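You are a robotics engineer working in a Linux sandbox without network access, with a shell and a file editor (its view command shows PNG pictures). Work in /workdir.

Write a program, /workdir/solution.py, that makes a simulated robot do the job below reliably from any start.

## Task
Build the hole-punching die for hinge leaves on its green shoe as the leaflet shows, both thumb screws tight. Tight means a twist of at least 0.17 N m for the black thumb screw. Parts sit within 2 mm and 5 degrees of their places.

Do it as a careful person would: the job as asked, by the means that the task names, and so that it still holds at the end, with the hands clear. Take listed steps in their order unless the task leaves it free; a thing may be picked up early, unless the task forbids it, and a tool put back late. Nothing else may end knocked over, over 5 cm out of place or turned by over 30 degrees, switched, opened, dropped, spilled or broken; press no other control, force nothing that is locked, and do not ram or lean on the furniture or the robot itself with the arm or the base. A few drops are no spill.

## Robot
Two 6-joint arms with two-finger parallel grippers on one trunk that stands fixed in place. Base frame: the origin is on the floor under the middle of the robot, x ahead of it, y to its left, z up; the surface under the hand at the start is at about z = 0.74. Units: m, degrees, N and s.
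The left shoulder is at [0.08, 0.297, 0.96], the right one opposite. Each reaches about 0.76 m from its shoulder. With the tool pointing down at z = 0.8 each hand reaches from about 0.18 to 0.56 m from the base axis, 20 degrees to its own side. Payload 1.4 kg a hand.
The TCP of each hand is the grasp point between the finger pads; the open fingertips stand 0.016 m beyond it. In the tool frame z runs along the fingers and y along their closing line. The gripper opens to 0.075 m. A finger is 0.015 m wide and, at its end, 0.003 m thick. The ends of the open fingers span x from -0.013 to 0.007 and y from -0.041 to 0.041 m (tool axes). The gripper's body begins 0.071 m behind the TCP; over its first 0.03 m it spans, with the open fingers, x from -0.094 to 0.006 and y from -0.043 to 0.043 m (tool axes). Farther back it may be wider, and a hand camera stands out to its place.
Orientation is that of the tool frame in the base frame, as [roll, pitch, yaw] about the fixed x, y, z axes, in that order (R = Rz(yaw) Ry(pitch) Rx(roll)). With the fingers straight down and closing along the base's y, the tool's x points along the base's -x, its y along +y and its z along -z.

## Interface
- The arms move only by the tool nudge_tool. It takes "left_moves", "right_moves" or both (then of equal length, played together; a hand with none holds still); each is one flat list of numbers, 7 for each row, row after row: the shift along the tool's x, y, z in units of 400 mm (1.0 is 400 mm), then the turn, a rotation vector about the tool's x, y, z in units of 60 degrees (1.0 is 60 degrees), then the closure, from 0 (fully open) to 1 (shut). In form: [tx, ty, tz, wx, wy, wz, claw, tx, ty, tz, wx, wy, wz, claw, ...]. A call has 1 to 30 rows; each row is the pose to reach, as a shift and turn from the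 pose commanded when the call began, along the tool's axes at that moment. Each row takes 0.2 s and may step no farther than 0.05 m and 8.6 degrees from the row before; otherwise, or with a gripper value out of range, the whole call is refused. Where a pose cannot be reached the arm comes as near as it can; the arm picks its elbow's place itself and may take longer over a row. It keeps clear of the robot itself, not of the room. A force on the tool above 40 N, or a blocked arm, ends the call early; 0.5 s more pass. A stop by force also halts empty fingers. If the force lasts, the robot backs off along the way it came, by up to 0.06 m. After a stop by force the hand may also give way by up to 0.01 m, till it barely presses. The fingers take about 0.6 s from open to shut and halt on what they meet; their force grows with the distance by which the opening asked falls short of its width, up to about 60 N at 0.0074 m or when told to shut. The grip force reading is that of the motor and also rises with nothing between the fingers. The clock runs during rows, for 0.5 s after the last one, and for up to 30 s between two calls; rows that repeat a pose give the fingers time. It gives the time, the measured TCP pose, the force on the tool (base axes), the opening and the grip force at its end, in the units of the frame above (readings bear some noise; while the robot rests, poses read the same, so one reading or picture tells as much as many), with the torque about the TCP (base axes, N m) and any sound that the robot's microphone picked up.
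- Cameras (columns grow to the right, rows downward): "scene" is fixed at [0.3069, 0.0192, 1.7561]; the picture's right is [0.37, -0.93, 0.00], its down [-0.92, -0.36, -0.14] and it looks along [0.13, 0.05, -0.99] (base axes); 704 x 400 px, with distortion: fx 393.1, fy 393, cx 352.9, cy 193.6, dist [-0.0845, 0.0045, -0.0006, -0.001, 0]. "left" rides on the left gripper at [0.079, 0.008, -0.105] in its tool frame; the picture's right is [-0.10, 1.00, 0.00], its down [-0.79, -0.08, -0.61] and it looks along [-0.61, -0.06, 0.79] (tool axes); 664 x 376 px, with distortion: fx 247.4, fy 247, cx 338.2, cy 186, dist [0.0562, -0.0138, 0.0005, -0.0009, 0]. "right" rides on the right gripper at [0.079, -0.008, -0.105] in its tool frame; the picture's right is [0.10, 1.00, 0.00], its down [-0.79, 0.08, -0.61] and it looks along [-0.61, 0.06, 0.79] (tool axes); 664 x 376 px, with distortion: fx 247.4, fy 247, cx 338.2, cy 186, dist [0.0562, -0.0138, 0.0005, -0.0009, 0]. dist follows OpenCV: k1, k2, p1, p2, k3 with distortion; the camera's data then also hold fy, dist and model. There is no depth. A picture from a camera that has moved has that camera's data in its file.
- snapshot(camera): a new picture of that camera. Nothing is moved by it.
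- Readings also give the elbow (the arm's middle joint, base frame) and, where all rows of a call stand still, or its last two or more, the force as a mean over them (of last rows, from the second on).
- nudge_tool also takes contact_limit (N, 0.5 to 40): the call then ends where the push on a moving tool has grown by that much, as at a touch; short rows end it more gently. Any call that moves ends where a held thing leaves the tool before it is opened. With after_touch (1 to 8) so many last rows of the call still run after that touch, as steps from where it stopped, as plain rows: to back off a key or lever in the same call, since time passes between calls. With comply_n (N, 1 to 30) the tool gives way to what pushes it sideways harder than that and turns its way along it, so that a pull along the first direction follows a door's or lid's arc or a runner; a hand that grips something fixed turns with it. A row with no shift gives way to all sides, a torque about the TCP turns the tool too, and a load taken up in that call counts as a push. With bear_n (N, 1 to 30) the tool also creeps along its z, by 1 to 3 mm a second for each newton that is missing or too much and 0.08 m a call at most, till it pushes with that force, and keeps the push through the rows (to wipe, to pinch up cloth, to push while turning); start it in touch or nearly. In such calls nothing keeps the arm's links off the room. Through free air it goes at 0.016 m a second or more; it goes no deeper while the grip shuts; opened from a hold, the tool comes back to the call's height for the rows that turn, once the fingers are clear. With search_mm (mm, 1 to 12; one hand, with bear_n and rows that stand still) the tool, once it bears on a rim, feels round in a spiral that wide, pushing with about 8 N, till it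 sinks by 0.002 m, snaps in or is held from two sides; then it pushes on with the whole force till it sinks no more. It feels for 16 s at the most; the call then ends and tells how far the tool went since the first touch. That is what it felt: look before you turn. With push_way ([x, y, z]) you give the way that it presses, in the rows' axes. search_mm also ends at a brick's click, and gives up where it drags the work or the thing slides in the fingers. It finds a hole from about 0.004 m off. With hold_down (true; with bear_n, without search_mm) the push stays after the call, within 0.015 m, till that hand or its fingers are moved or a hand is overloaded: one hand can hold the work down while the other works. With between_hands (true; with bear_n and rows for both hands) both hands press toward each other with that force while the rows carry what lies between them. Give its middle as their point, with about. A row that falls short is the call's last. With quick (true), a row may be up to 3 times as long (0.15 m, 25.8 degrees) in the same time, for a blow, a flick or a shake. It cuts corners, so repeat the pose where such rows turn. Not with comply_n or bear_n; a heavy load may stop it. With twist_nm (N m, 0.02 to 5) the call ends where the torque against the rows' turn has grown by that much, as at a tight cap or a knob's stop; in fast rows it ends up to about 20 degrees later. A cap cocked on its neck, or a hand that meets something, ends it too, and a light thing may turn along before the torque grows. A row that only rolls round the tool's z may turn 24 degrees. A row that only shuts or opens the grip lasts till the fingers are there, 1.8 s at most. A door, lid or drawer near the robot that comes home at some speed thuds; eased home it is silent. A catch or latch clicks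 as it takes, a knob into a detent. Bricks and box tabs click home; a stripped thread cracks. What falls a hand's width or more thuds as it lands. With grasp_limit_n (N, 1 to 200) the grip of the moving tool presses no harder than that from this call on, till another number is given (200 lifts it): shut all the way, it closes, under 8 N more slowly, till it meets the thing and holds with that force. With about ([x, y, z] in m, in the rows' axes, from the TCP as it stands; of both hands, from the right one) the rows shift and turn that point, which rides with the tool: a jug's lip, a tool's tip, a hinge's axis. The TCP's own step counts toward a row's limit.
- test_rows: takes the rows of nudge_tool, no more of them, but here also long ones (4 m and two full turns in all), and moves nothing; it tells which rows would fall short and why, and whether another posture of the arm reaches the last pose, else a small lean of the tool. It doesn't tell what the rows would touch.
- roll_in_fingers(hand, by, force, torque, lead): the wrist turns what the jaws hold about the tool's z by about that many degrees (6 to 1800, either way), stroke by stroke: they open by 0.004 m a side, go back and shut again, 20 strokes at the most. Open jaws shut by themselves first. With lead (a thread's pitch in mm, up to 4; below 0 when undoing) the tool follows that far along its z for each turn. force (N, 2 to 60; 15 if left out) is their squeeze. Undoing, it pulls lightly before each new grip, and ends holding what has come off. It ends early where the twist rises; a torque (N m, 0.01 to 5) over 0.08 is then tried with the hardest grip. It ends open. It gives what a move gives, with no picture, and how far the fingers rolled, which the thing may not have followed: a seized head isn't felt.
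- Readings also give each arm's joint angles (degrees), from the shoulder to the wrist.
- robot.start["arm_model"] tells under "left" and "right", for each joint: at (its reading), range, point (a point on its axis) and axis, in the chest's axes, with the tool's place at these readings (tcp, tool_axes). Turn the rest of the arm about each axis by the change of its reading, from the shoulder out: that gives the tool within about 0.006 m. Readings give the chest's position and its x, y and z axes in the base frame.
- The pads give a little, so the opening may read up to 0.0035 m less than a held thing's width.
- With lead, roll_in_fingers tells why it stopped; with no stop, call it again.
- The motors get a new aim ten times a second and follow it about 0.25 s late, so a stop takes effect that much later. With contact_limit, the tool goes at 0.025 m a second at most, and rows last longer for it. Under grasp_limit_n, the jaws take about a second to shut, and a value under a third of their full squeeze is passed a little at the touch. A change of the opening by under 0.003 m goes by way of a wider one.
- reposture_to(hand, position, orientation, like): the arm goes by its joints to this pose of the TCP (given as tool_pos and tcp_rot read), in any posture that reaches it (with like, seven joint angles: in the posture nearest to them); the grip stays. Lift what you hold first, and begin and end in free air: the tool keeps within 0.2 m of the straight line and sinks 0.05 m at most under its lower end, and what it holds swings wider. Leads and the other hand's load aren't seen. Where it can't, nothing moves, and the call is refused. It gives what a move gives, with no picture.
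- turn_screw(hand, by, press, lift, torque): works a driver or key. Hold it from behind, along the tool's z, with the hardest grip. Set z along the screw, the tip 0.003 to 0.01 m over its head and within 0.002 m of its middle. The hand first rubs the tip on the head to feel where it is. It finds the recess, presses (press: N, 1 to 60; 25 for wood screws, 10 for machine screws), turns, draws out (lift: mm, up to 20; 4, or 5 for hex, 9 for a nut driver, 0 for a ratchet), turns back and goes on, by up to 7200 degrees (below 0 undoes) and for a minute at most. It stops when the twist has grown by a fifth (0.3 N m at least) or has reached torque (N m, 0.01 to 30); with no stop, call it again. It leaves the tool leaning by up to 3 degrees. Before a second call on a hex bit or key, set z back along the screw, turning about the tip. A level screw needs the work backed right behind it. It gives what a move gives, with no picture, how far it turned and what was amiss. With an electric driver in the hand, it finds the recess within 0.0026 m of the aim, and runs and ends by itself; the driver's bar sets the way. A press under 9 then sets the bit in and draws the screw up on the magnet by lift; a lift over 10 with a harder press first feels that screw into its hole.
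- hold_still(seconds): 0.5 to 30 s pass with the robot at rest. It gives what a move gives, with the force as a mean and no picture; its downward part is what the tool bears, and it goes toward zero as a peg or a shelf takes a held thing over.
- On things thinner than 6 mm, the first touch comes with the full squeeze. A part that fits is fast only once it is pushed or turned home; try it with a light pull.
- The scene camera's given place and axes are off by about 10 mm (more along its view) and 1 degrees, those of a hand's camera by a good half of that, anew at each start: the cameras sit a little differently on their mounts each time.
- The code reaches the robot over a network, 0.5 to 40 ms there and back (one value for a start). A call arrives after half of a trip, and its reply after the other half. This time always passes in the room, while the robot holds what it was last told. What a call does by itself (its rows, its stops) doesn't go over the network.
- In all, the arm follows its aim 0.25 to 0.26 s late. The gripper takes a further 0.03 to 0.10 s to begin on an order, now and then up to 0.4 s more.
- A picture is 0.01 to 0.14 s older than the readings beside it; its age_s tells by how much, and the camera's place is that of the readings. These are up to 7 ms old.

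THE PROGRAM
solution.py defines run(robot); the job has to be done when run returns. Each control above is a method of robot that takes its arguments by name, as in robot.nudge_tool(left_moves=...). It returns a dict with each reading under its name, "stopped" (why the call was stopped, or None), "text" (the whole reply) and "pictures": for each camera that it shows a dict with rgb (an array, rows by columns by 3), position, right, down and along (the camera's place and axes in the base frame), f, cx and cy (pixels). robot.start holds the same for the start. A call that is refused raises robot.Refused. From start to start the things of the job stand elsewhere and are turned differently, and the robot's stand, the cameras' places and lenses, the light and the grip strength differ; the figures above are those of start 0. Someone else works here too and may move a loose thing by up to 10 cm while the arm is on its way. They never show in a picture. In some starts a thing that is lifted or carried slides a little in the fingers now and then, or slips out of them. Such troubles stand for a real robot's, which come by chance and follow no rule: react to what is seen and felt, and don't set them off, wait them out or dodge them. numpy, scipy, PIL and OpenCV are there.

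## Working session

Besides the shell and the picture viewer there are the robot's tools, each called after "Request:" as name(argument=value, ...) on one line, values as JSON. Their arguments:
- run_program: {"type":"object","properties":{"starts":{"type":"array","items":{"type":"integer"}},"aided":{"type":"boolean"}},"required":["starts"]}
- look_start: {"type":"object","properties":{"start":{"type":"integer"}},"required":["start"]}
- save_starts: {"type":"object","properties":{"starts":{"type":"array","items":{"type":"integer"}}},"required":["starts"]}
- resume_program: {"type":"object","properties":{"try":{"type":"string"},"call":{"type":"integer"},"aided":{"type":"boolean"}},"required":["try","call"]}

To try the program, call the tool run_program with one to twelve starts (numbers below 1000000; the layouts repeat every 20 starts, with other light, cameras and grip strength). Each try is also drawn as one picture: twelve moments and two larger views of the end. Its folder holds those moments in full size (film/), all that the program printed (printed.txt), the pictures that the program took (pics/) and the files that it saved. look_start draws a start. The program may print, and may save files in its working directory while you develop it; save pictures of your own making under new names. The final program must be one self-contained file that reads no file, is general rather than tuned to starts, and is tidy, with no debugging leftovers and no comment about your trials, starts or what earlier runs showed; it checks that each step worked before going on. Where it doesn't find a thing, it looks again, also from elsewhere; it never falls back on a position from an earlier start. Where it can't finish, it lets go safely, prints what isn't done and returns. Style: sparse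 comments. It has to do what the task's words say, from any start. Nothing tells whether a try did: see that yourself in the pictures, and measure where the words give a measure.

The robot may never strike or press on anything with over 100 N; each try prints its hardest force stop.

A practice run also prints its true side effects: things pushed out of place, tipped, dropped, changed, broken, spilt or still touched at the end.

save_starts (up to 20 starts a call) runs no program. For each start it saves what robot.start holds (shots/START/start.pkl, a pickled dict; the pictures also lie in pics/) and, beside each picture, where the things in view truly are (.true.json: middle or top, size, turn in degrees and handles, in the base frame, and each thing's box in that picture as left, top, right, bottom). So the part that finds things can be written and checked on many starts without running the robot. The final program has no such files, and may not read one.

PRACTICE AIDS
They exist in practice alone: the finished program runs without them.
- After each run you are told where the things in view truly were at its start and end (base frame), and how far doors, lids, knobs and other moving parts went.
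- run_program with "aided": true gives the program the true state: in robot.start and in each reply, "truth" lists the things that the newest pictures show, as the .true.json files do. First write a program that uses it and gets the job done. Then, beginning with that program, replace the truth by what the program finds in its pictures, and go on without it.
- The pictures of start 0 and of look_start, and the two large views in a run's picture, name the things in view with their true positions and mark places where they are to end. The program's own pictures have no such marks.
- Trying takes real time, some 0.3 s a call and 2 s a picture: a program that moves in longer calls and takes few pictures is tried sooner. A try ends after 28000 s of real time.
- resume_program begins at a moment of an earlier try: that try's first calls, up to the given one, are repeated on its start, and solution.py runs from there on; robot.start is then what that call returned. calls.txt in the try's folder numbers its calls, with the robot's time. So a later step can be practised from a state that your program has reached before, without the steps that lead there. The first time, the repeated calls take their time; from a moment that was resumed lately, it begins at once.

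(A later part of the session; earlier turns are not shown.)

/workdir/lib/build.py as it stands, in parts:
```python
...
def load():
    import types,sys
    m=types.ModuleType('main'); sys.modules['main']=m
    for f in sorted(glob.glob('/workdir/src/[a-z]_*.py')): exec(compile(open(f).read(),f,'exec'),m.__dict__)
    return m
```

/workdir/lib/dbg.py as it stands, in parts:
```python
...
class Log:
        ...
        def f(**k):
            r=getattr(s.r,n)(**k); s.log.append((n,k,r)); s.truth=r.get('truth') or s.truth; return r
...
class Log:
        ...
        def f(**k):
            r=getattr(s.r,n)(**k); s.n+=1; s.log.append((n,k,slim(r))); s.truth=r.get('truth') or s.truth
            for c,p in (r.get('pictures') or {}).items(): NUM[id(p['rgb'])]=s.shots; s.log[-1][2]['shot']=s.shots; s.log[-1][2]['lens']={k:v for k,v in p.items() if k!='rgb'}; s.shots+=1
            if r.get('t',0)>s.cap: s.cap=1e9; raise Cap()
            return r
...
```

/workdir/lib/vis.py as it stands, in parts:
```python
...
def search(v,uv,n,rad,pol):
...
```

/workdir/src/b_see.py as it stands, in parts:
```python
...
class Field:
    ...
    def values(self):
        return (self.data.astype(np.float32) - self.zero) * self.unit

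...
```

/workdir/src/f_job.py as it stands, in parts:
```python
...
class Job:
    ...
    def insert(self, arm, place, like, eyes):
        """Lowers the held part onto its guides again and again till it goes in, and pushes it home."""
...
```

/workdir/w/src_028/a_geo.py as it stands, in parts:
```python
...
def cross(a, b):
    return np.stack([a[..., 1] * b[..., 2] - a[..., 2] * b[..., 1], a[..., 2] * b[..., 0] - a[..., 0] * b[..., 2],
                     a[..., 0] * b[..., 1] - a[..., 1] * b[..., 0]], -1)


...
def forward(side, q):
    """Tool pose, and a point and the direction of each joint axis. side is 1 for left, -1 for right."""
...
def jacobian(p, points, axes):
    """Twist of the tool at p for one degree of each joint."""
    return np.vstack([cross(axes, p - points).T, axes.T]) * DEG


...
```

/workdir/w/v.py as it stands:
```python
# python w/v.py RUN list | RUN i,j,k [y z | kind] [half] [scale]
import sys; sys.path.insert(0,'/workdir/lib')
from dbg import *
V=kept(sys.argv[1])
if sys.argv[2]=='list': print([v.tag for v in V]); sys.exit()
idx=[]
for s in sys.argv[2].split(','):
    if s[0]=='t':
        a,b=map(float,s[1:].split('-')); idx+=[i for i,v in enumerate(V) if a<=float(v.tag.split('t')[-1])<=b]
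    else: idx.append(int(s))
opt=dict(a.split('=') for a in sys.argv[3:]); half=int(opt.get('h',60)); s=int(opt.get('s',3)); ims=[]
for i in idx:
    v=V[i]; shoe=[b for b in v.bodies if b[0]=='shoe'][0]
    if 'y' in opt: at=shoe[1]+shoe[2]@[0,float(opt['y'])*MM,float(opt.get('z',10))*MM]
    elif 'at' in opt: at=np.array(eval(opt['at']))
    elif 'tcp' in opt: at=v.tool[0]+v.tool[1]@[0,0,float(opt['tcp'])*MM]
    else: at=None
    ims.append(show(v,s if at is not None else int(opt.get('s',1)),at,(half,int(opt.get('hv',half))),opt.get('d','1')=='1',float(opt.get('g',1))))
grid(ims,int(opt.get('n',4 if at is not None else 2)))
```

```bash
cd /workdir; awk '$1>225 && $1<284' runs/029_start47/out.txt | cut -c1-130 | head -30; awk '$1>495 && $1<720' runs/029_start47/out.txt | grep -v "seen\|landed\|pressed\|look" | cut -c1-130 | head -40;  python w/v.py 029_start47 t282-284,t296-297,t304-306 y=0 z=10 h=45 s=4 n=4 g=1.5; sed -n '/^class Solid/,$p' src/a_geo.py | sed -n '/^SHAPES/,/^class Relief/p'
```

```text
 227    pushed [-0.8  0.2 -0.2] [  3.3   1.2  11.4]
 231    look [0.68 0.69] die plate [0.46  0.027 0.762] lean 0.1
 231    left at [-0.2 -0.4 -0.2] 0.10
 231 TAKE bush [0.285 0.134 0.74 ] lean 0.2 arm 0 cost 2.67 0.04 tilt 7.33
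 246    look [0.76] bush [0.285 0.133 0.74 ] lean 0.1
 250    lower [ 0.1  0.9 -1.0]
 250    look [0.64] bush [0.285 0.133 0.74 ] lean 0.0
 251    grip 12.80
 254    look [0.77] foot [-1.2 -0.1 27.2] axis [ 5.6 -0. ] sd [0.4 0.2 0.7]
 254  PUT cost 0.08 True foot [-1.2 -0.1 27.2] axis [ 5.6 -0. ] sd [0.4 0.2 0.7]
 265    look [0.64 0.61] foot [ 0.2  0.  24.3] axis [ 4.7 -0.1] sd [0.2 0.2 0.3]
 269    landed [-1.5  0.7 -0.0] 0.82 aim [ 0.0  0.0  0.0] trim [-1.0 -1.0  0.0]
 270    pressed [-1.7  0.8 -0.0] 0.69 [-1.1  1.3  6.7]
 272    look [0.61 0.76] foot [ 0.3 -0.  24.7] axis [ 5.2 -0.2] sd [0.2 0.2 0.3]
 272    seen [ 0.6  1.8 -0.0] -0.28
 275    landed [-2.1  0.7 -0.0] 0.82 aim [ 0.1 -0.0  0.0] trim [-0.4 -1.3  0.0]
 278    landed [ 0.0 -1.0 -0.0] 2.72 aim [ 0.1 -0.0  0.0] trim [ 0.5 -1.6  0.0]
 280    pressed [-0.3 -0.6 -0.0] 6.12 [-0.1  0.1  5.4]
 282    pushed [ 0.8  0.8  3.2] [-4.8  3.0 11.6]
 283    look [0.67 -1.00] foot [ 0.4  0.1 24.8] axis [ 5.8 -0.2] sd [0.5 0.2 0.5]
 283    seen [ 0.5  0.0 -0.0] 6.42
 517 TAKE bush [0.398 0.086 0.74 ] lean 0.2 arm 0 cost 3.94 0.26 tilt 15.04
 535    lower [ 1.3  0.0 -0.2]
 537    grip 12.50
 539  PUT cost 0.18 True foot [ 5.9 -0.1 25.9] axis [14.9 -0.1] sd [0.4 0.2 0.7]
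 597    pushed [ 0.3  0.2  1.6] [-0.3  0.3 13.3]
 601    left at [ 0.0 -0.2 -0.5] 1.58
 601 TAKE bush [0.319 0.32  0.74 ] lean 0.0 arm 0 cost 2.52 0.00 tilt 0.04
 612    lower [ 0.6  1.0 -0.8]
 614    grip 12.70
 616  PUT cost 0.31 True foot [-1.9 -0.1 26.3] axis [-1.4  0. ] sd [0.4 0.2 0.7]
 653    pushed [-0.5  1.9  2.4] [ 1.8 -1.2 14.4]
 662    pushed [-1.1  0.3  2.5] [-0.3 -0.9 13.3]
 671    pushed [-0.9  2.1  2.4] [-3.1  1.7 11.1]
 680    pushed [-1.2  1.3  2.7] [ 2.5 -2.2 15.0]
 713    pushed [-0.750  0.603  0.971] [ 1.7 -1.4 13.7]
 717    left at [-0.9 -1.5 -2.8] 0.17
 717 TAKE bush [ 0.272 -0.265  0.74 ] lean 0.4 arm 1 cost 2.28 0.05 tilt 7.28
SHAPES = {
    'shoe': Shape([block(40, 98, -22, 0), block(50, 125, -22, -17)]
                  + [Solid(block(7, 7, -17, -11).points / MM + c) for c in corners((-37, 37), (-112, 112), (0,))],
                  [rectangle(40, 98, 0, 6), rectangle(50, 125, -17, 8), rectangle(40, 98, -17, 10)],
                  [(0, y, 0, r) for at, r in ((0, 2.65), (26, 2.65), (46, 3.9), (72, 5.95)) for y in {at, -at}]),
    'rack': Shape([block(76, 104, -22, 0)], [rectangle(76, 104, 0, 8), rectangle(76, 104, -22, 12)],
                  [(x, y, 0, r) for x, y, r in RACK_HOLES[:5]]),
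    'tray': Shape([block(117.5, 100, -18, -12), block(103, 5, -12, 0, 35), block(103, 5, -12, 0, -35)],
                  [rectangle(117.5, 100, -12, 10), rectangle(103, 5, 0, 10, 35), rectangle(103, 5, 0, 10, -35)]),
    'leaflet': Shape([Solid(np.vstack([corners((0, 280), (-212, 212), (0,)), corners((140,), (-212, 212), (263,))]))],
                     [segment((0, -212, 0), (0, 212, 0), 10)] + [segment((0, y, 0), (94, y, 176.6), 10) for y in (-212, 212)]),
    'dowel': Turned([(2.4, 0, 4, 1.6), (4, 1.6, 4, 34.4), (4, 34.4, 2.4, 36)], [], .014),
    'pillar': Turned([(4.3, 0, 6, 1.7), (6, 1.7, 6, 90.3), (6, 90.3, 4.3, 92)], [], .08),
    'bush': Turned([(6.3, 0, 7, .7), (7, .7, 7, 19)], [19], .02, 3),
    'spring': Turned([(10, .4, 11.3, 2.4), (11.3, 2.4, 11.3, 43.4), (11.3, 43.4, 10, 45.4)], [], .04),
    'punch': Turned([(2.5, 0, 2.5, 6), (2.5, 6, 4, 9.5), (4, 9.5, 4, 33), (6, 33, 6, 40.4), (6, 40.4, 5.4, 41)], [41], .018),
    'screw': Turned([(3, 0, 4, 1.2), (4, 1.2, 4, 20), (7, 20, 7, 29), (12.3, 29, 12.3, 38), (12.3, 38, 11.4, 39)], [20], .03),
    'die plate': Plate(40, 114, 10, ((0, 7.2), (26, 7.2), (46, 4.2)), .3),
    'punch plate': Plate(42, 174, 10, ((0, 4.2), (26, 4.2), (46, 3.5), (72, 6.3)), .2),
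    'top plate': Plate(42, 174, 15, ((46, 4.3), (72, 6.3)), .3),
}

# One finger in mm, y outward from its pad.
FINGER_OUTLINE = np.array([[-54.8, 2.3, -40], [-34.1, 1.1, -15], [-7, -.1, 16], [4.5, -.1, 16], [6, .2, 16],
                           [6, 2.7, 16], [5.6, 7.8, -10.5], [5.6, 22.1, -45]])
FINGER_SECTIONS = [corners((-7, 6), (0, 2.8), (16,)), corners((-30, 6), (0, 7.8), (-10.5,)),
                   corners((-84, 6), (0, 33), (-71,))]
PADS = np.array([0, 0, 10 * MM])
FINGER_SOLIDS = {sign: [Solid(np.vstack(FINGER_SECTIONS[i:i + 2]) * [1, sign, 1]) for i in (0, 1)] for sign in (1, -1)}


class Relief:
```

View /workdir/w/a.png

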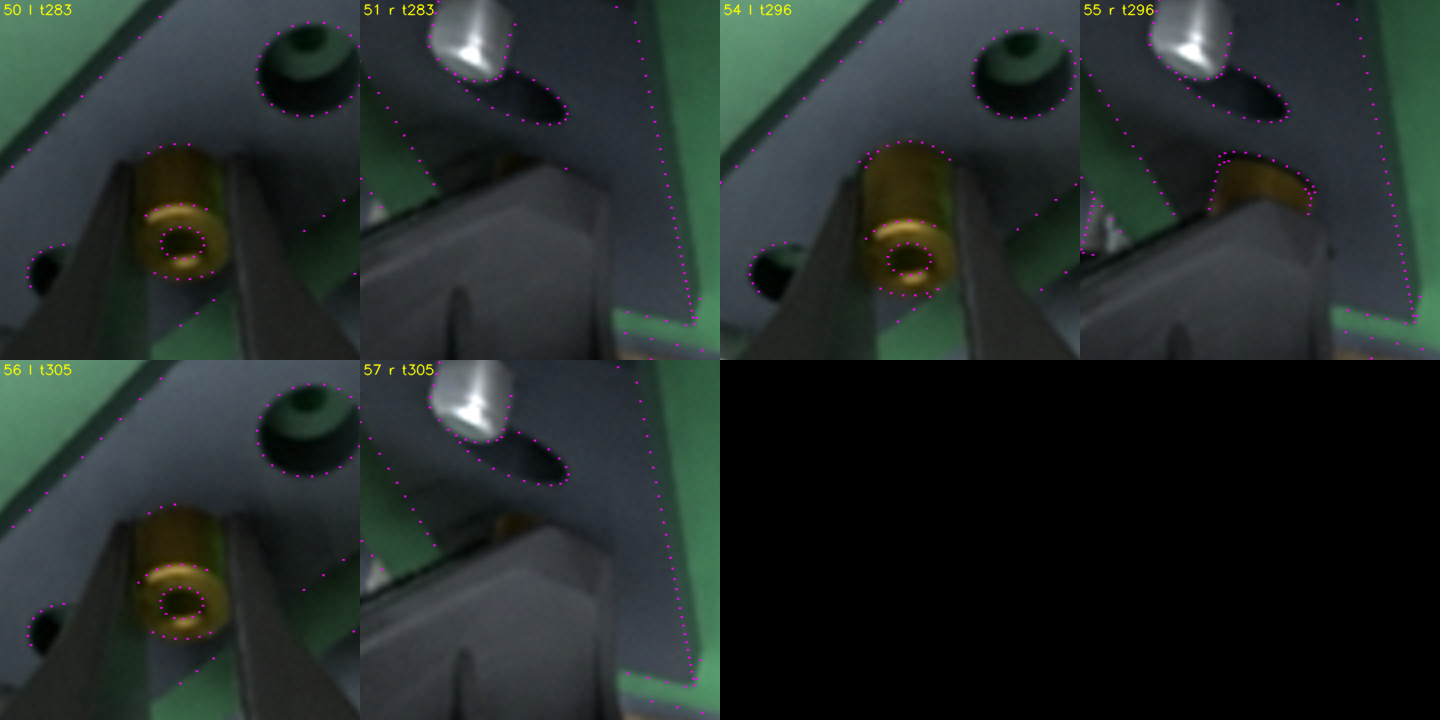

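```bash
cd /workdir; f(){ echo "== $1"; awk -v a=$2 -v b=$3 '$1>=a && $1<=b' runs/029_start$1/out.txt | grep -v "seen\|look" | sed 's/ aim.*//' | cut -c1-120 | head -${4:-24}; }; f 43 470 610 30; f 43 1380 1510 22; f 51 745 880 22; f 58 690 802 22
```

```text
== 43
 472    lower [ 0.5  0.7  0.1]
 474    grip 11.00
 476  PUT cost 0.90 True foot [37.5 -0.  78.5] axis [28.4  0. ] sd [0.3 0.2 0.5]
 496    landed [ 1.1 -0.6 -0.0] -0.27
 498    pressed [ 4.9 -4.3 -0.0] -3.42 [-0.4  0.6  7.7]
 502    landed [-0.8  0.7 -0.0] 0.39
 504    pressed [ 2.9 -3.2 -0.0] -2.77 [ 0.1  0.0  7.9]
 508    landed [-0.9 -0.4 -0.0] 2.56
 510    pressed [ 2.3 -3.8 -0.0] 10.44 [ 1.3 -0.7  1.1]
 513    pushed [ 7.8 -7.3  6.6] [ 1.1 -1.3 13.9]
 518    landed [ 1.3  0.4 -0.0] 0.54
 520    pressed [ 5.2 -3.5 -0.0] -2.66 [ 1.1 -0.9  8.8]
 524    landed [-1.2 -0.6 -0.0] 3.09
 526    pressed [ 1.9 -4.2 -0.0] 10.69 [ 0.8 -0.5  1.0]
 529    pushed [ 8.1 -7.2  7.5] [ 2.0 -1.6 10.4]
 534    landed [ 1.3  0.8 -0.0] -0.07
 538    landed [-1.1  0.6 -0.0] -0.02
 539    pressed [ 2.8 -2.9 -0.0] -2.78 [-0.1  0.3  7.2]
 544    landed [-0.4  0.7 -0.0] -0.05
 545    pressed [ 3.5 -2.9 -0.0] -2.93 [-1.2  0.7  7.0]
 550    landed [-0.2 -0.2 -0.0] 0.98
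 552    pressed [ 2.4 -4.4 -0.0] 12.33 [ 1.8 -1.2  1.6]
 554    pushed [ 8.8 -7.4  8.0] [ 3.3 -3.4  7.2]
 560    landed [-0.5  0.8 -0.0] 0.92
 561    pressed [ 3.4 -3.1 -0.0] -2.16 [ 0.8 -0.4  7.8]
 566    landed [-0.4  0.9 -0.0] 0.21
 567    pressed [ 3.3 -3.0 -0.0] -2.78 [-1.6  1.2  6.1]
 572    landed [ 0.1  0.2 -0.0] 1.04
 574    pressed [ 2.6 -4.2 -0.0] 9.96 [ 1.8 -0.9  1.3]
 577    pushed [ 9.1 -7.0  8.1] [ 3.4 -2.3  6.5]
== 43
1383    landed [ 0.5  0.3 -0.0] 2.03
1384    pressed [ 0.2 -3.4 -0.0] 9.34 [ 0.2 -0.2  3.1]
1388    pushed [ 4.1 -7.2  6.5] [-1.4  0.8 14.2]
1394    landed [-0.6  0.2 -0.0] 0.99
1396    pressed [ 1.6 -2.5 -0.0] -0.49 [ 1.1 -1.0  9.2]
1401    landed [ 0.2  0.2 -0.0] 2.92
1402    pressed [-0.3 -1.8 -0.0] 17.02 [-0.0 -0.1  2.0]
1406    pushed [ 4.0 -5.2  8.2] [ 2.4 -1.9  7.4]
1411    landed [-0.5  0.1 -0.0] 0.83
1413    pressed [ 1.6 -2.3 -0.0] -0.56 [ 0.6 -0.3  9.1]
1418    landed [-0.5 -0.9 -0.0] 1.70
1419    pressed [ 0.5 -3.1 -0.0] 9.60 [ 1.5 -1.1  3.1]
1423    pushed [ 3.1 -5.1  6.3] [-0.3  0.1 14.9]
1429    landed [-0.5  0.6 -0.0] 0.69
1430    pressed [ 1.5 -1.9 -0.0] -0.73 [ 1.0 -0.2  8.7]
1435    landed [-0.1  1.4 -0.0] 0.67
1437    pressed [ 1.9 -1.3 -0.0] -0.61 [ 1.1 -0.4  8.9]
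1442    landed [-0.0  0.5 -0.0] 1.56
1443    pressed [ 0.2 -2.3 -0.0] 15.02 [ 0.2 -0.2  2.5]
1447    pushed [ 3.2 -5.3  6.5] [-0.6  0.3 15.3]
1453    landed [ 0.8 -0.5 -0.0] 0.63
1454    pressed [ 2.3 -2.6 -0.0] -0.66 [-1.6  2.1  6.0]
== 51
 747    pushed [ 3.0 -4.4  4.5] [-1.0  0.5 15.2]
 752    landed [ 0.4 -0.2 -0.0] 0.43
 754    pressed [ 1.9 -2.4 -0.0] -0.79 [-2.6  3.0  6.4]
 759    landed [-0.0  0.8 -0.0] 0.51
 760    pressed [ 1.8 -2.1 -0.0] -0.46 [ 0.7 -0.5  9.8]
 765    landed [-0.3  0.3 -0.0] 3.53
 766    pressed [-0.5 -2.4 -0.0] 11.57 [ 1.3 -1.1  2.7]
 770    pushed [ 3.4 -4.6  4.7] [-1.4  0.7 15.0]
 776    landed [ 0.1 -0.7 -0.0] 0.37
 778    pressed [ 1.3 -2.9 -0.0] -0.73 [-1.5  2.2  6.8]
 783    landed [ 0.4  0.9 -0.0] 2.34
 784    pressed [-0.6 -1.9 -0.0] 13.79 [ 0.6 -0.5  2.2]
 788    pushed [ 3.1 -4.8  4.9] [-1.0  0.1 14.9]
 794    landed [-1.0  0.1 -0.0] 2.93
 795    pressed [-1.7 -2.4 -0.0] 13.59 [ 0.1 -0.8  2.1]
 799    pushed [ 2.7 -4.7  5.2] [-2.0  0.4 15.0]
 805    landed [ 1.4 -0.1 -0.0] 0.31
 806    pressed [ 3.3 -2.8 -0.0] -0.99 [ 0.2  0.4  8.3]
 811    landed [-0.2  0.7 -0.0] 1.69
 813    pressed [-0.7 -2.1 -0.0] 12.80 [ 1.4 -1.4  2.5]
 816    pushed [ 3.8 -3.3  4.9] [-1.8  0.3 13.6]
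 822    landed [-0.5  1.5 -0.0] 0.16
== 58
 690    landed [ 1.0  0.4  0.0] 3.46
 692    pressed [ 1.3 -0.3  0.0] 4.90 [ 0.0  0.6  6.0]
 696    pushed [ 2.2 -2.0 26.2] [-1.0  0.5 22.3]
 700    landed [ 1.0 -1.6  0.0] 1.98
 703    landed [-0.7  0.9  0.0] 2.39
 705    pressed [-1.0  0.5  0.0] 5.14 [-0.5  1.0  5.4]
 709    pushed [ 0.5 -0.6 26.1] [-0.4 -1.3 21.8]
 713    landed [-2.5  0.3  0.0] 5.07
 715    pressed [-1.4 -0.9  0.0] 5.09 [ 1.7 -2.3  7.6]
 719    pushed [-0.0 -1.8 26.0] [-0.3 -1.2 22.5]
 723    landed [ 0.3 -1.3  0.0] 3.41
 725    pressed [ 0.4 -2.1  0.0] 5.68 [ 0.3  0.3  4.3]
 729    pushed [ 2.0 -2.8 25.5] [ 0.2 -1.9 22.8]
 733    landed [-0.1 -0.2  0.0] 3.66
 735    pressed [ 0.2 -0.6  0.0] 5.58 [-1.8  1.5  4.5]
 739    pushed [ 1.7 -1.6 25.7] [-0.1 -1.0 21.7]
 743    landed [ 0.7 -0.7  0.0] 3.60
 745    pressed [ 0.8 -1.3  0.0] 5.77 [ 1.5 -1.7  6.5]
 749    pushed [ 2.0 -2.3 25.8] [-0.3 -0.8 22.3]
 753    landed [-2.2  1.2  0.0] 5.70
 755    pressed [-1.7  0.3  0.0] 5.98 [ 0.2  0.1  5.4]
 758    pushed [-0.1 -1.1 25.5] [-1.6  0.1 20.7]
```

```bash
cd /workdir; f(){ echo "== $1"; awk -v a=$2 -v b=$3 '$1>=a && $1<=b' runs/029_start$1/out.txt | grep -v "look" | sed 's/ aim.*//' | cut -c1-120 | head -${4:-24}; }; f 59 300 430 30; f 40 705 840 40; f 57 510 636 20
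```

```text
== 59
 309    lower [ 1.0  1.1  2.0]
 312    lower [-0.2 -0.1  0.5]
 313    grip 6.90
 315  PUT cost 0.00 True foot [ 0.4  0.  37. ] axis [0.3 0. ] sd [5.5 0.3 3.2]
 327    landed [-0.2 -0.3 -0.0] -0.99
 329    pressed [-3.3  1.2 -0.0] 1.13 [-0.5 -0.0  8.4]
 330    seen [ 1.5  0.8 -0.0] -1.83
 333    landed [-0.2 -0.1 -0.0] -1.44
 335    pressed [-2.9  1.1 -0.0] 0.45 [ 0.9  0.1  9.5]
 336    seen [-1.1  0.4 -0.0] -1.06
 339    landed [ 0.3 -0.4 -0.0] -0.45
 341    pressed [-2.7  0.2 -0.0] 1.78 [-0.2 -0.3  8.1]
 342    seen [ 0.8 -0.6 -0.0] -0.79
 346    landed [-0.3  0.6 -0.0] -0.62
 347    pressed [-2.9  1.4 -0.0] 1.28 [ 0.5 -0.2  8.6]
 348    seen [-1.0  0.5 -0.0] -0.76
 352    landed [ 1.0 -0.4 -0.0] -0.48
 353    pressed [-1.9  0.5 -0.0] 1.88 [-0.5 -0.0  8.3]
 354    seen [ 0.9 -0.9 -0.0] -0.21
 358    landed [ 0.8  1.2 -0.0] 0.02
 359    pressed [-2.0  2.0 -0.0] 1.79 [ 1.8 -0.3  9.5]
 360    seen [ 0.4  1.2 -0.0] -0.31
 364    landed [-0.0 -0.3 -0.0] -0.26
 365    pressed [-3.0  0.5 -0.0] 2.21 [-0.6 -0.1  7.1]
 366    seen [-0.3 -0.8 -0.0] 0.00
 370    landed [ 0.1 -0.3 -0.0] 0.12
 371    pressed [-2.4  0.6 -0.0] 2.10 [ 2.0 -0.4  8.9]
 372    seen [-0.2 -0.1 -0.0] 0.36
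 376    landed [ 0.9  1.1 -0.0] 0.62
 378    pressed [-1.8  2.1 -0.0] 2.52 [ 2.3 -0.6  8.5]
== 40
 707    pushed [ 1.2 -4.8 -2.9] [ 0.7 -0.1 12.7]
 712    left at [-0.5 -0.4  0.0] 1.07
 712 TAKE punch plate [ 0.478 -0.248  0.757] lean 0.1 arm 1 cost 5.52 1.77 tilt 30.08
 721    lower [-0.6 -0.4 -0.2]
 723    grip 41.90
 725  PUT cost 1.31 True foot [ 3.3  0.1 15.8] axis [29.9 -0.2] sd [0.1 0.1 0.2]
 744    landed [-2.2 -4.3 -0.2] 1.53
 745    seen [-1.0 -5.3 -0.9] 0.63
 748    landed [-0.5 -0.5  0.2] 0.92
 750    pressed [-0.0  0.1  0.1] 2.29 [ 3.8  1.3  7.5]
 751    seen [ 0.1 -1.0 -0.4] 0.79
 755    landed [-0.3 -0.9  0.2] 0.74
 756    pressed [ 0.5 -0.3 -0.1] 1.04 [-1.4 -1.6  5.0]
 758    seen [ 0.1 -1.5 -0.5] 0.77
 761    landed [-0.8  1.5  0.1] 0.85
 762    pressed [-0.2  1.8 -0.1] 1.93 [ 2.5  1.0  6.3]
 764    seen [ 0.1  1.5  0.4] 0.87
 767    landed [ 0.5  0.7 -0.0] 0.61
 769    pressed [ 0.8  1.2 -0.1] 1.39 [ 2.7  0.4  5.3]
 770    seen [ 0.7 -0.0 -0.3] 0.42
 773    landed [-1.1 -0.7 -0.1] 0.59
 775    pressed [-0.3  0.0 -0.1] 0.86 [ 2.6  0.9  6.7]
 776    seen [-0.4 -1.0 -0.2] 0.39
 779    landed [-0.3 -0.5  0.0] 0.55
 781    pressed [ 0.7  1.0 -0.1] 0.96 [ 0.7 -0.5  4.0]
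 782    seen [ 0.8 -0.0 -0.2] 0.35
 786    landed [-0.8 -0.3 -0.1] 0.19
 787    pressed [-0.7  0.4 -0.2] 1.57 [ 2.4  0.9  6.4]
 788    seen [-0.7 -0.4 -0.1] 0.30
 792    landed [ 1.1  0.5  0.3] 0.31
 793    pressed [ 1.2  1.0  0.3] 0.83 [-0.5 -0.8  4.6]
 794    seen [ 1.3 -0.0  0.3] 0.43
 798    landed [-0.1 -0.4  0.3] 0.10
 799    pressed [ 0.2  0.2  0.3] 0.52 [-0.5 -0.7  4.2]
 800    seen [ 0.2 -0.5  0.4] 0.26
 804    landed [-1.0 -0.0 -0.1] 0.38
 805    pressed [-0.3  0.6 -0.0] 0.97 [ 2.1  0.7  6.2]
 806    seen [-0.3  0.1  0.1] 0.29
 810    landed [ 0.4  1.3  0.1] 0.42
 811    pressed [ 1.1  1.9  0.0] 0.96 [-0.2 -0.4  4.6]
== 57
 512    landed [ 0.5 -0.6 -0.0] 3.26
 514    pressed [-0.1 -0.3 -0.0] 4.62 [ 1.1 -0.1  6.3]
 516    pushed [ 0.7  1.3  3.9] [-1.8  0.8 13.1]
 518    seen [ 0.2  0.4 -0.0] 4.12
 521    landed [-0.8  0.2 -0.0] 3.19
 522    pressed [-1.0 -0.1 -0.0] 4.73 [-0.7  0.4  6.0]
 525    pushed [-0.6  0.1  3.9] [-2.4  0.9 12.9]
 526    seen [-0.3  1.1 -0.0] 4.19
 530    landed [ 0.4 -1.0 -0.0] 2.49
 531    pressed [ 0.1 -0.8 -0.0] 4.78 [ 1.4 -0.7  6.6]
 534    pushed [ 0.5  0.4  4.0] [-0.2 -0.3 13.6]
 535    seen [ 0.2 -0.3 -0.0] 4.40
 539    landed [-0.7 -0.4 -0.0] 3.60
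 540    pressed [-0.8 -0.3 -0.0] 5.25 [ 1.3 -0.3  6.3]
 543    pushed [-0.1  1.3  3.4] [-2.5  1.0 13.1]
 544    seen [-0.1  0.2 -0.0] 4.48
 548    landed [-1.3 -0.2 -0.0] 4.13
 549    pressed [-0.9 -0.4 -0.0] 5.65 [-0.1  0.2  6.2]
 552    pushed [-1.3 -0.8  3.4] [ 0.9 -0.6 14.1]
 553    seen [-0.4  0.3 -0.0] 4.85
```

```bash
cd /workdir; cat w/ck.py; cat > w/x5.py <<'EOF'
import sys; sys.path.insert(0,'/workdir/w')
from ck import *
import glob
for run in sorted(glob.glob('/workdir/runs/029_*')):
    fs=sorted(glob.glob(run+'/ck_*.pkl'),key=lambda f:int(f.split('_')[-1][:-4]))
    job=pickle.load(open(fs[-1],'rb'))[1]
    for a in job.arms:
        sd=np.sqrt(np.diag(job.world.P))[a.slot]
        print(run[-2:],a.name[0],len(fs),'sag',a.errors[SAG].round(2),'play',a.errors[PLAY].round(2),'gain',(a.errors[GAIN]*100).round(1))
print(sd[SAG])
EOF
python w/x5.py
```

```text
import sys; sys.path.insert(0,'/workdir/lib')
from dbg import *
def load_ck(run,n):
    n,job=pickle.load(open(f'/workdir/runs/{run}/ck_{n}.pkl','rb'))
    for b in job.world.bodies: b.shape=SHAPES[b.kind]
    job.grasps={kind: (Grasps.of_round if SHAPES[kind].round else Grasps.of_plate)(SHAPES[kind]) for kind, *_ in STEPS}
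    return job
40 l 20 sag [ 0.05 -0.06  0.18  0.69  0.54  0.3 ] play [ 0.01  0.    0.02  0.02 -0.   -0.  ] gain [ 0.3  1.4  0.9  1.3 -0.4  0.1]
40 r 20 sag [ 0.05  0.04 -0.01  1.01  0.52  0.3 ] play [ 0.    0.03  0.01  0.02  0.   -0.  ] gain [-0.2  0.1 -0.   0.8 -0.6 -0.1]
41 l 13 sag [0.05 0.01 0.14 0.63 0.53 0.3 ] play [ 0.01  0.01 -0.    0.02  0.02  0.01] gain [ 0.2  0.6  0.6  0.7 -0.5  0.1]
41 r 13 sag [0.05 0.01 0.21 0.18 0.69 0.29] play [ 0.01 -0.   -0.03  0.   -0.01  0.02] gain [-0.5 -0.3 -0.7 -1.  -0.5 -0. ]
43 l 20 sag [ 0.05 -0.03  0.37  0.38  0.52  0.3 ] play [-0.02 -0.01  0.01 -0.   -0.    0.02] gain [ 0.3  1.4  1.3  1.  -0.4 -0.1]
43 r 20 sag [ 0.05  0.02 -0.    0.74  0.69  0.3 ] play [0.05 0.01 0.   0.01 0.03 0.  ] gain [ 0.3  0.6  0.3  0.7 -0.1 -0.1]
44 l 8 sag [ 0.05  0.03 -0.05  1.14  0.65  0.3 ] play [ 0.03 -0.    0.01  0.    0.02  0.01] gain [ 0.   0.3  0.9  1.7 -0.2  0. ]
44 r 8 sag [0.05 0.02 0.08 0.54 0.22 0.3 ] play [0.01 0.02 0.01 0.03 0.02 0.02] gain [ 0.   0.2 -0.  -0.1 -0.7  0.1]
46 l 20 sag [0.05 0.07 0.22 0.64 0.66 0.3 ] play [ 0.01 -0.    0.    0.03  0.04  0.  ] gain [ 0.5 -0.1  0.9  1.1 -0.7  0.2]
46 r 20 sag [0.05 0.02 0.05 0.57 0.67 0.3 ] play [ 0.03  0.01  0.01  0.03 -0.01  0.01] gain [ 0.2  0.5  0.   0.1 -0.6 -0.2]
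47 l 20 sag [0.05 0.03 0.06 0.62 0.41 0.3 ] play [0.01 0.01 0.   0.01 0.03 0.  ] gain [ 0.4  0.7  0.8  1.  -0.2 -0.1]
47 r 20 sag [0.05 0.03 0.01 0.49 0.38 0.3 ] play [ 0.09  0.03 -0.    0.03  0.04  0.01] gain [-0.2  0.3 -0.1 -0.1 -0.4 -0.1]
51 l 20 sag [ 0.05 -0.    0.24  0.63  0.42  0.3 ] play [-0.03 -0.    0.01  0.02  0.03  0.  ] gain [ 0.2  0.7  1.3  1.3 -0.2 -0.1]
51 r 20 sag [ 0.05  0.04 -0.04  0.47  0.61  0.27] play [ 0.04  0.01  0.01  0.01 -0.    0.03] gain [-0.1 -0.3 -0.5 -0.5 -0.8 -0.1]
52 l 20 sag [0.05 0.02 0.25 0.3  0.57 0.3 ] play [ 0.02 -0.02 -0.    0.02  0.05  0.01] gain [ 0.2  0.6  0.9  0.5 -0.6  0.1]
52 r 20 sag [ 0.05  0.08 -0.02  0.55  0.76  0.3 ] play [0.08 0.01 0.01 0.   0.01 0.02] gain [ 0.2 -0.  -0.  -0.3 -0.3 -0.1]
53 l 5 sag [0.05 0.02 0.06 1.06 0.49 0.3 ] play [ 0.04  0.   -0.01  0.01  0.05 -0.02] gain [ 0.2  0.1  0.8  1.6 -0.5  0.1]
53 r 5 sag [ 0.05 -0.01  0.04  0.9   0.54  0.3 ] play [0.01 0.03 0.   0.01 0.04 0.03] gain [ 0.   0.3 -0.1  0.3 -0.7 -0. ]
57 l 13 sag [0.05 0.01 0.09 0.74 0.74 0.3 ] play [-0.03  0.01 -0.    0.    0.03 -0.01] gain [ 0.3  0.9  0.9  0.8 -0.2  0.1]
57 r 13 sag [ 0.05  0.04 -0.03  0.35  0.48  0.3 ] play [ 0.05  0.03 -0.    0.02  0.03  0.02] gain [ 0.2  0.1 -0.2 -0.4 -0.   0. ]
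58 l 20 sag [ 0.05 -0.03  0.2   0.18  0.47  0.3 ] play [0.03 0.01 0.   0.   0.01 0.02] gain [ 0.1  0.9  0.8  0.3 -0.1 -0.1]
58 r 20 sag [ 0.05 -0.   -0.02  0.66  0.58  0.31] play [0.04 0.03 0.01 0.03 0.03 0.04] gain [-0.3  0.4 -0.6 -0.4 -0.3 -0. ]
59 l 18 sag [0.05 0.   0.03 0.69 0.28 0.31] play [ 0.05  0.01  0.01 -0.    0.02  0.01] gain [ 0.2  0.5  0.5  0.9 -0.2 -0. ]
59 r 18 sag [ 0.05 -0.01  0.03  0.22  0.36  0.3 ] play [0.03 0.02 0.01 0.03 0.02 0.04] gain [ 0.1  0.5 -0.5 -0.9 -0.5  0.1]
[0.02  0.014 0.027 0.066 0.193 0.2  ]
```

```bash
cd /workdir; cat > w/x6.py <<'EOF'
import sys,glob; sys.path.insert(0,'/workdir/lib')
from dbg import *
A=[];B=[];Fz=[]
for run in sorted(glob.glob('/workdir/runs/029_*')):
    log=[x for x in pickle.load(open(run+'/log.pkl','rb')) if x[0]=='nudge_tool']
    rows=lambda x:len(list(x[1].values())[0])//7
    for i in range(3,len(log)):
        if 'grasp_limit_n' in log[i][1] and rows(log[i-1])==3 and rows(log[i-2])==5:
            s='left' if 'left_moves' in log[i][1] else 'right'; side=1 if s=='left' else -1
            q1,q0=(np.delete(log[j][2][s+'_joint angles'],2) for j in (i-2,i-1))
            p,R,pts,ax=forward(side,q0); J=jacobian(p+R[:,2]*.012,pts,ax)[:3]
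            tau=(cross(p-pts,8.5*UP)*ax).sum(1)
            d=np.array(log[i-2][2][s+'_tool_pos'])-log[i-1][2][s+'_tool_pos']
            A.append(J*tau/MM); B.append(-d/MM); Fz.append(log[i-2][2][s+'_wrist_force'][2]-log[i-1][2][s+'_wrist_force'][2])
A=np.array(A);B=np.array(B); print(len(A),'raw rms',np.sqrt((B**2).mean(0)),'mean',B.mean(0),'F',np.mean(Fz),np.std(Fz))
for c in ([.05,.03,.03,.4,.4,.3],[.05,.03,.03,.5,.5,.3],[.05,.02,.02,.3,.3,.3]):
    r=B-A@c; print(c,np.sqrt((r**2).mean(0)),r.mean(0))
c=np.linalg.lstsq(A.reshape(-1,6)[:,1:5],B.ravel(),rcond=None)[0]; r=B-A[...,1:5]@c; print(c,np.sqrt((r**2).mean(0)),r.mean(0))
EOF
python w/x6.py; python w/v.py 029_start58 t696-698,t709-711 y=26 z=50 h=50 s=4 n=4 g=1.3;  awk '$1>655 && $1<700' runs/029_start58/out.txt | cut -c1-130
```

```text
176 raw rms [1.006 0.777 2.703] mean [ 0.745 -0.002  2.523] F 10.929545454545455 2.4220417331302926
[0.05, 0.03, 0.03, 0.4, 0.4, 0.3] [0.527 0.789 1.434] [-0.129  0.086  1.087]
[0.05, 0.03, 0.03, 0.5, 0.5, 0.3] [0.6   0.828 1.402] [-0.201  0.097  1.033]
[0.05, 0.02, 0.02, 0.3, 0.3, 0.3] [0.507 0.719 1.799] [0.138 0.06  1.547]
[ 0.083 -0.032  0.347  0.597] [0.507 0.714 1.014] [0.109 0.07  0.13 ]
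 656    pushed [ 1.8 -2.6 25.8] [-1.3 -0.8 21.3]
 657    look [0.60] foot [-3.4 -0.4 49.4] axis [-1.4 -0.5] sd [0.8 0.2 1. ]
 657    seen [ 1.4  1.2  0.0] 3.63
 660    landed [-1.8  1.0  0.0] 4.05 aim [-0.1 -0.1 -0.0] trim [-1.3 -0.3  0.0]
 662    pressed [-1.2  0.3  0.0] 4.46 [-0.7  1.2  5.4]
 666    pushed [ 0.4 -0.6 26.1] [-0.4 -1.9 23.4]
 667    look [0.64] foot [-3.2 -0.2 49.3] axis [-1.4 -0.3] sd [0.8 0.2 0.9]
 667    seen [ 0.1  2.9  0.0] 3.79
 670    landed [-0.2  1.2  0.0] 4.41 aim [-0.1 -0.1 -0.0] trim [-0.6 -0.7  0.0]
 672    pressed [ 0.2  0.5  0.0] 4.68 [-3.6  3.7  5.3]
 676    pushed [ 1.7 -1.2 26.1] [-0.3 -2.0 23.0]
 677    look [0.61] foot [-2.3 -0.2 49.2] axis [-0.2 -0.3] sd [0.8 0.2 0.9]
 677    seen [ 0.9  2.5  0.0] 3.82
 680    landed [ 0.8 -0.1  0.0] 2.09 aim [-0.1 -0.1 -0.0] trim [-0.6 -1.2  0.0]
 682    pressed [ 1.0 -0.4  0.0] 4.36 [ 0.1 -1.1  6.5]
 686    pushed [ 1.8 -1.5 26.5] [-2.3  0.4 21.7]
 687    look [0.62] foot [-3.  -0.2 49.4] axis [-0.8 -0.3] sd [0.7 0.2 0.9]
 687    seen [ 1.3  0.9  0.0] 4.02
 690    landed [ 1.0  0.4  0.0] 3.46 aim [-0.2 -0.1  0.0] trim [-0.9 -1.2  0.0]
 692    pressed [ 1.3 -0.3  0.0] 4.90 [ 0.0  0.6  6.0]
 696    pushed [ 2.2 -2.0 26.2] [-1.0  0.5 22.3]
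 697    look [0.62] foot [-3.5 -0.2 49.6] axis [-1.4 -0.2] sd [0.7 0.2 0.8]
 697    seen [ 1.9  1.4  0.0] 4.47
```

View /workdir/w/a.png

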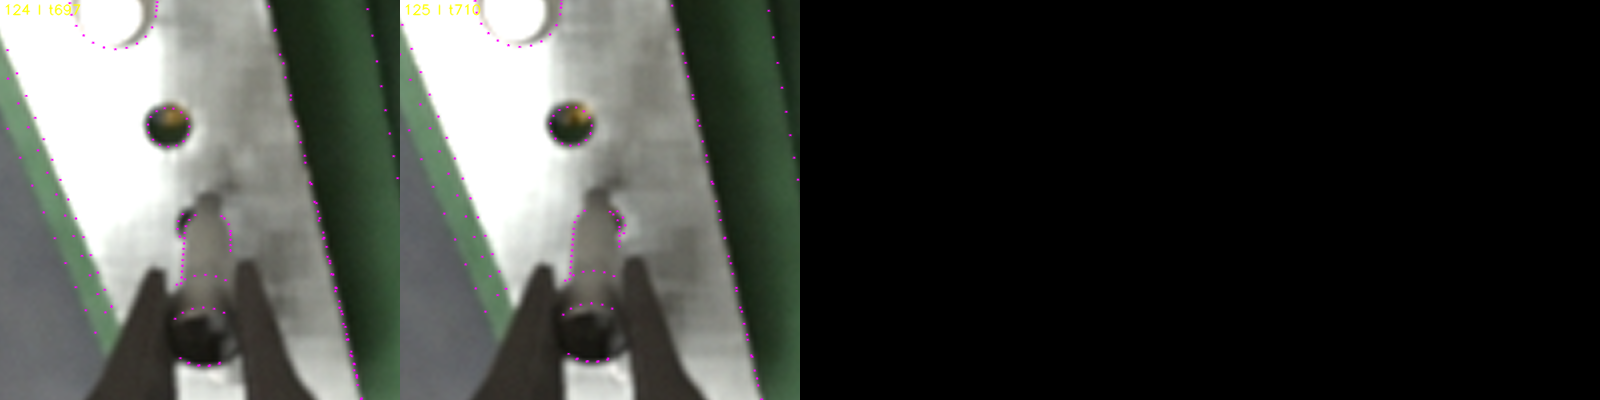

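```bash
cd /workdir; cat > w/x7.py <<'EOF'
import re,glob,numpy as np,collections
D=collections.defaultdict(list); mono=collections.Counter()
for f in sorted(glob.glob('/workdir/runs/029_*/out.txt')):
    kind=None; L=[]
    for l in open(f):
        m=re.search(r'TAKE ([a-z ]+) \[',l)
        if m: kind=m[1]; L=[]; n=0
        m=re.search(r'look \[(.*?)\] foot \[(.*?)\] axis \[(.*?)\]',l)
        if m:
            L.append((len(m[1].split()),np.array(m[2].split(),float),np.array(m[3].split(),float),m[1]))
        if 'landed' in l and len(L)>=2 and n==0:
            n=1; mono[kind,L[-1][0]]+=1
            if L[-1][0]==2: D[kind].append(np.r_[L[-1][1]-L[0][1],L[-1][2]-L[0][2],L[-1][1][2],[float(x) for x in L[-1][3].split()]])
            else: print('mono',f[-15:-8],kind,l.split()[0])
np.set_printoptions(precision=1,suppress=True,linewidth=150)
for k,v in D.items(): v=np.array(v); print('%-12s'%k,len(v),'mean',v.mean(0)[:6],'sd',v.std(0)[:6],'max',abs(v).max(0)[:5],'share q10',np.quantile(v[:,6:],.1,axis=0).round(2))
EOF
python w/x7.py; awk '$1>300 && $1<331' runs/029_start59/out.txt | cut -c1-130; python w/v.py 029_start59 t310-331 tcp=25 h=50 s=3 n=5 g=1.3
```

```text
mono start40 punch 1174
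mono start57 bush 494
mono start58 punch 650
dowel        25 mean [-0.1 -0.   0.1  0.3 -0.  34.7] sd [0.5 0.1 0.9 1.5 0.1 2.1] max [1.3 0.1 2.2 4.3 0.2] share q10 [0.2 0.4]
die plate    12 mean [ 0.1  0.  -0.2 -0.   0.2 17.8] sd [0.1 0.  0.2 0.2 0.3 0.7] max [0.3 0.1 0.6 0.4 0.6] share q10 [0.6 0.6]
bush         35 mean [ 1.2 -0.  -1.5  1.  -0.  26.1] sd [0.6 0.1 0.7 1.  0.1 1.3] max [2.5 0.2 2.9 3.5 0.3] share q10 [0.5 0.5]
pillar       23 mean [ 0.8 -0.  -0.3  0.4 -0.  79.7] sd [2.2 0.4 0.7 1.4 0.2 7.4] max [10.8  1.6  2.1  6.5  1. ] share q10 [0.5 0.5]
spring       22 mean [ 0.1 -0.  -0.2 -0.1 -0.1 40.3] sd [0.4 0.1 0.8 1.  0.1 2.4] max [1.  0.2 2.  2.2 0.4] share q10 [0.7 0.4]
punch plate  12 mean [ 0.1  0.  -0.2  0.1 -0.3 15.9] sd [0.2 0.  0.2 0.1 0.3 1. ] max [0.4 0.1 0.4 0.3 1.1] share q10 [0.7 0.6]
punch        29 mean [ 0.1  0.1 -0.6 -0.4  0.  46.3] sd [1.3 0.2 1.6 1.9 0.4 3.6] max [3.4 0.7 4.4 8.1 1.1] share q10 [0.4 0.3]
top plate    8 mean [ 0.  -0.   0.1 -0.   0.2 17.4] sd [0.2 0.1 0.5 0.2 0.2 2.4] max [0.4 0.1 0.8 0.4 0.5] share q10 [0.7 0.6]
screw        16 mean [ 1.3  0.  -1.4  0.6  0.  38.5] sd [0.7 0.2 0.9 0.9 0.2 2.8] max [2.6 0.4 3.3 2.4 0.5] share q10 [0.5 0.4]
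 305    look [0.57] dowel [0.47  0.274 0.749] lean 0.2
 309    lower [ 1.0  1.1  2.0]
 312    lower [-0.2 -0.1  0.5]
 312    look [0.80] dowel [0.47  0.274 0.749] lean 0.4
 313    grip 6.90
 315    look [0.15] foot [ 0.4  0.  37. ] axis [0.3 0. ] sd [1.9 0.2 1.1]
 315    look [0.15] foot [ 0.4  0.  37. ] axis [0.3 0. ] sd [5.5 0.3 3.2]
 315  PUT cost 0.00 True foot [ 0.4  0.  37. ] axis [0.3 0. ] sd [5.5 0.3 3.2]
 323    look [0.07 0.43] foot [ 0.6  0.  35.1] axis [4.1 0. ] sd [0.7 0.3 0.9]
 327    landed [-0.2 -0.3 -0.0] -0.99 aim [ 0.0  0.0  0.0] trim [ 0.0  0.0  0.0]
 329    pressed [-3.3  1.2 -0.0] 1.13 [-0.5 -0.0  8.4]
 330    look [0.19 0.56] foot [ 0.5  0.  35.8] axis [3.4 0. ] sd [0.6 0.3 0.7]
 330    seen [ 1.5  0.8 -0.0] -1.83
```

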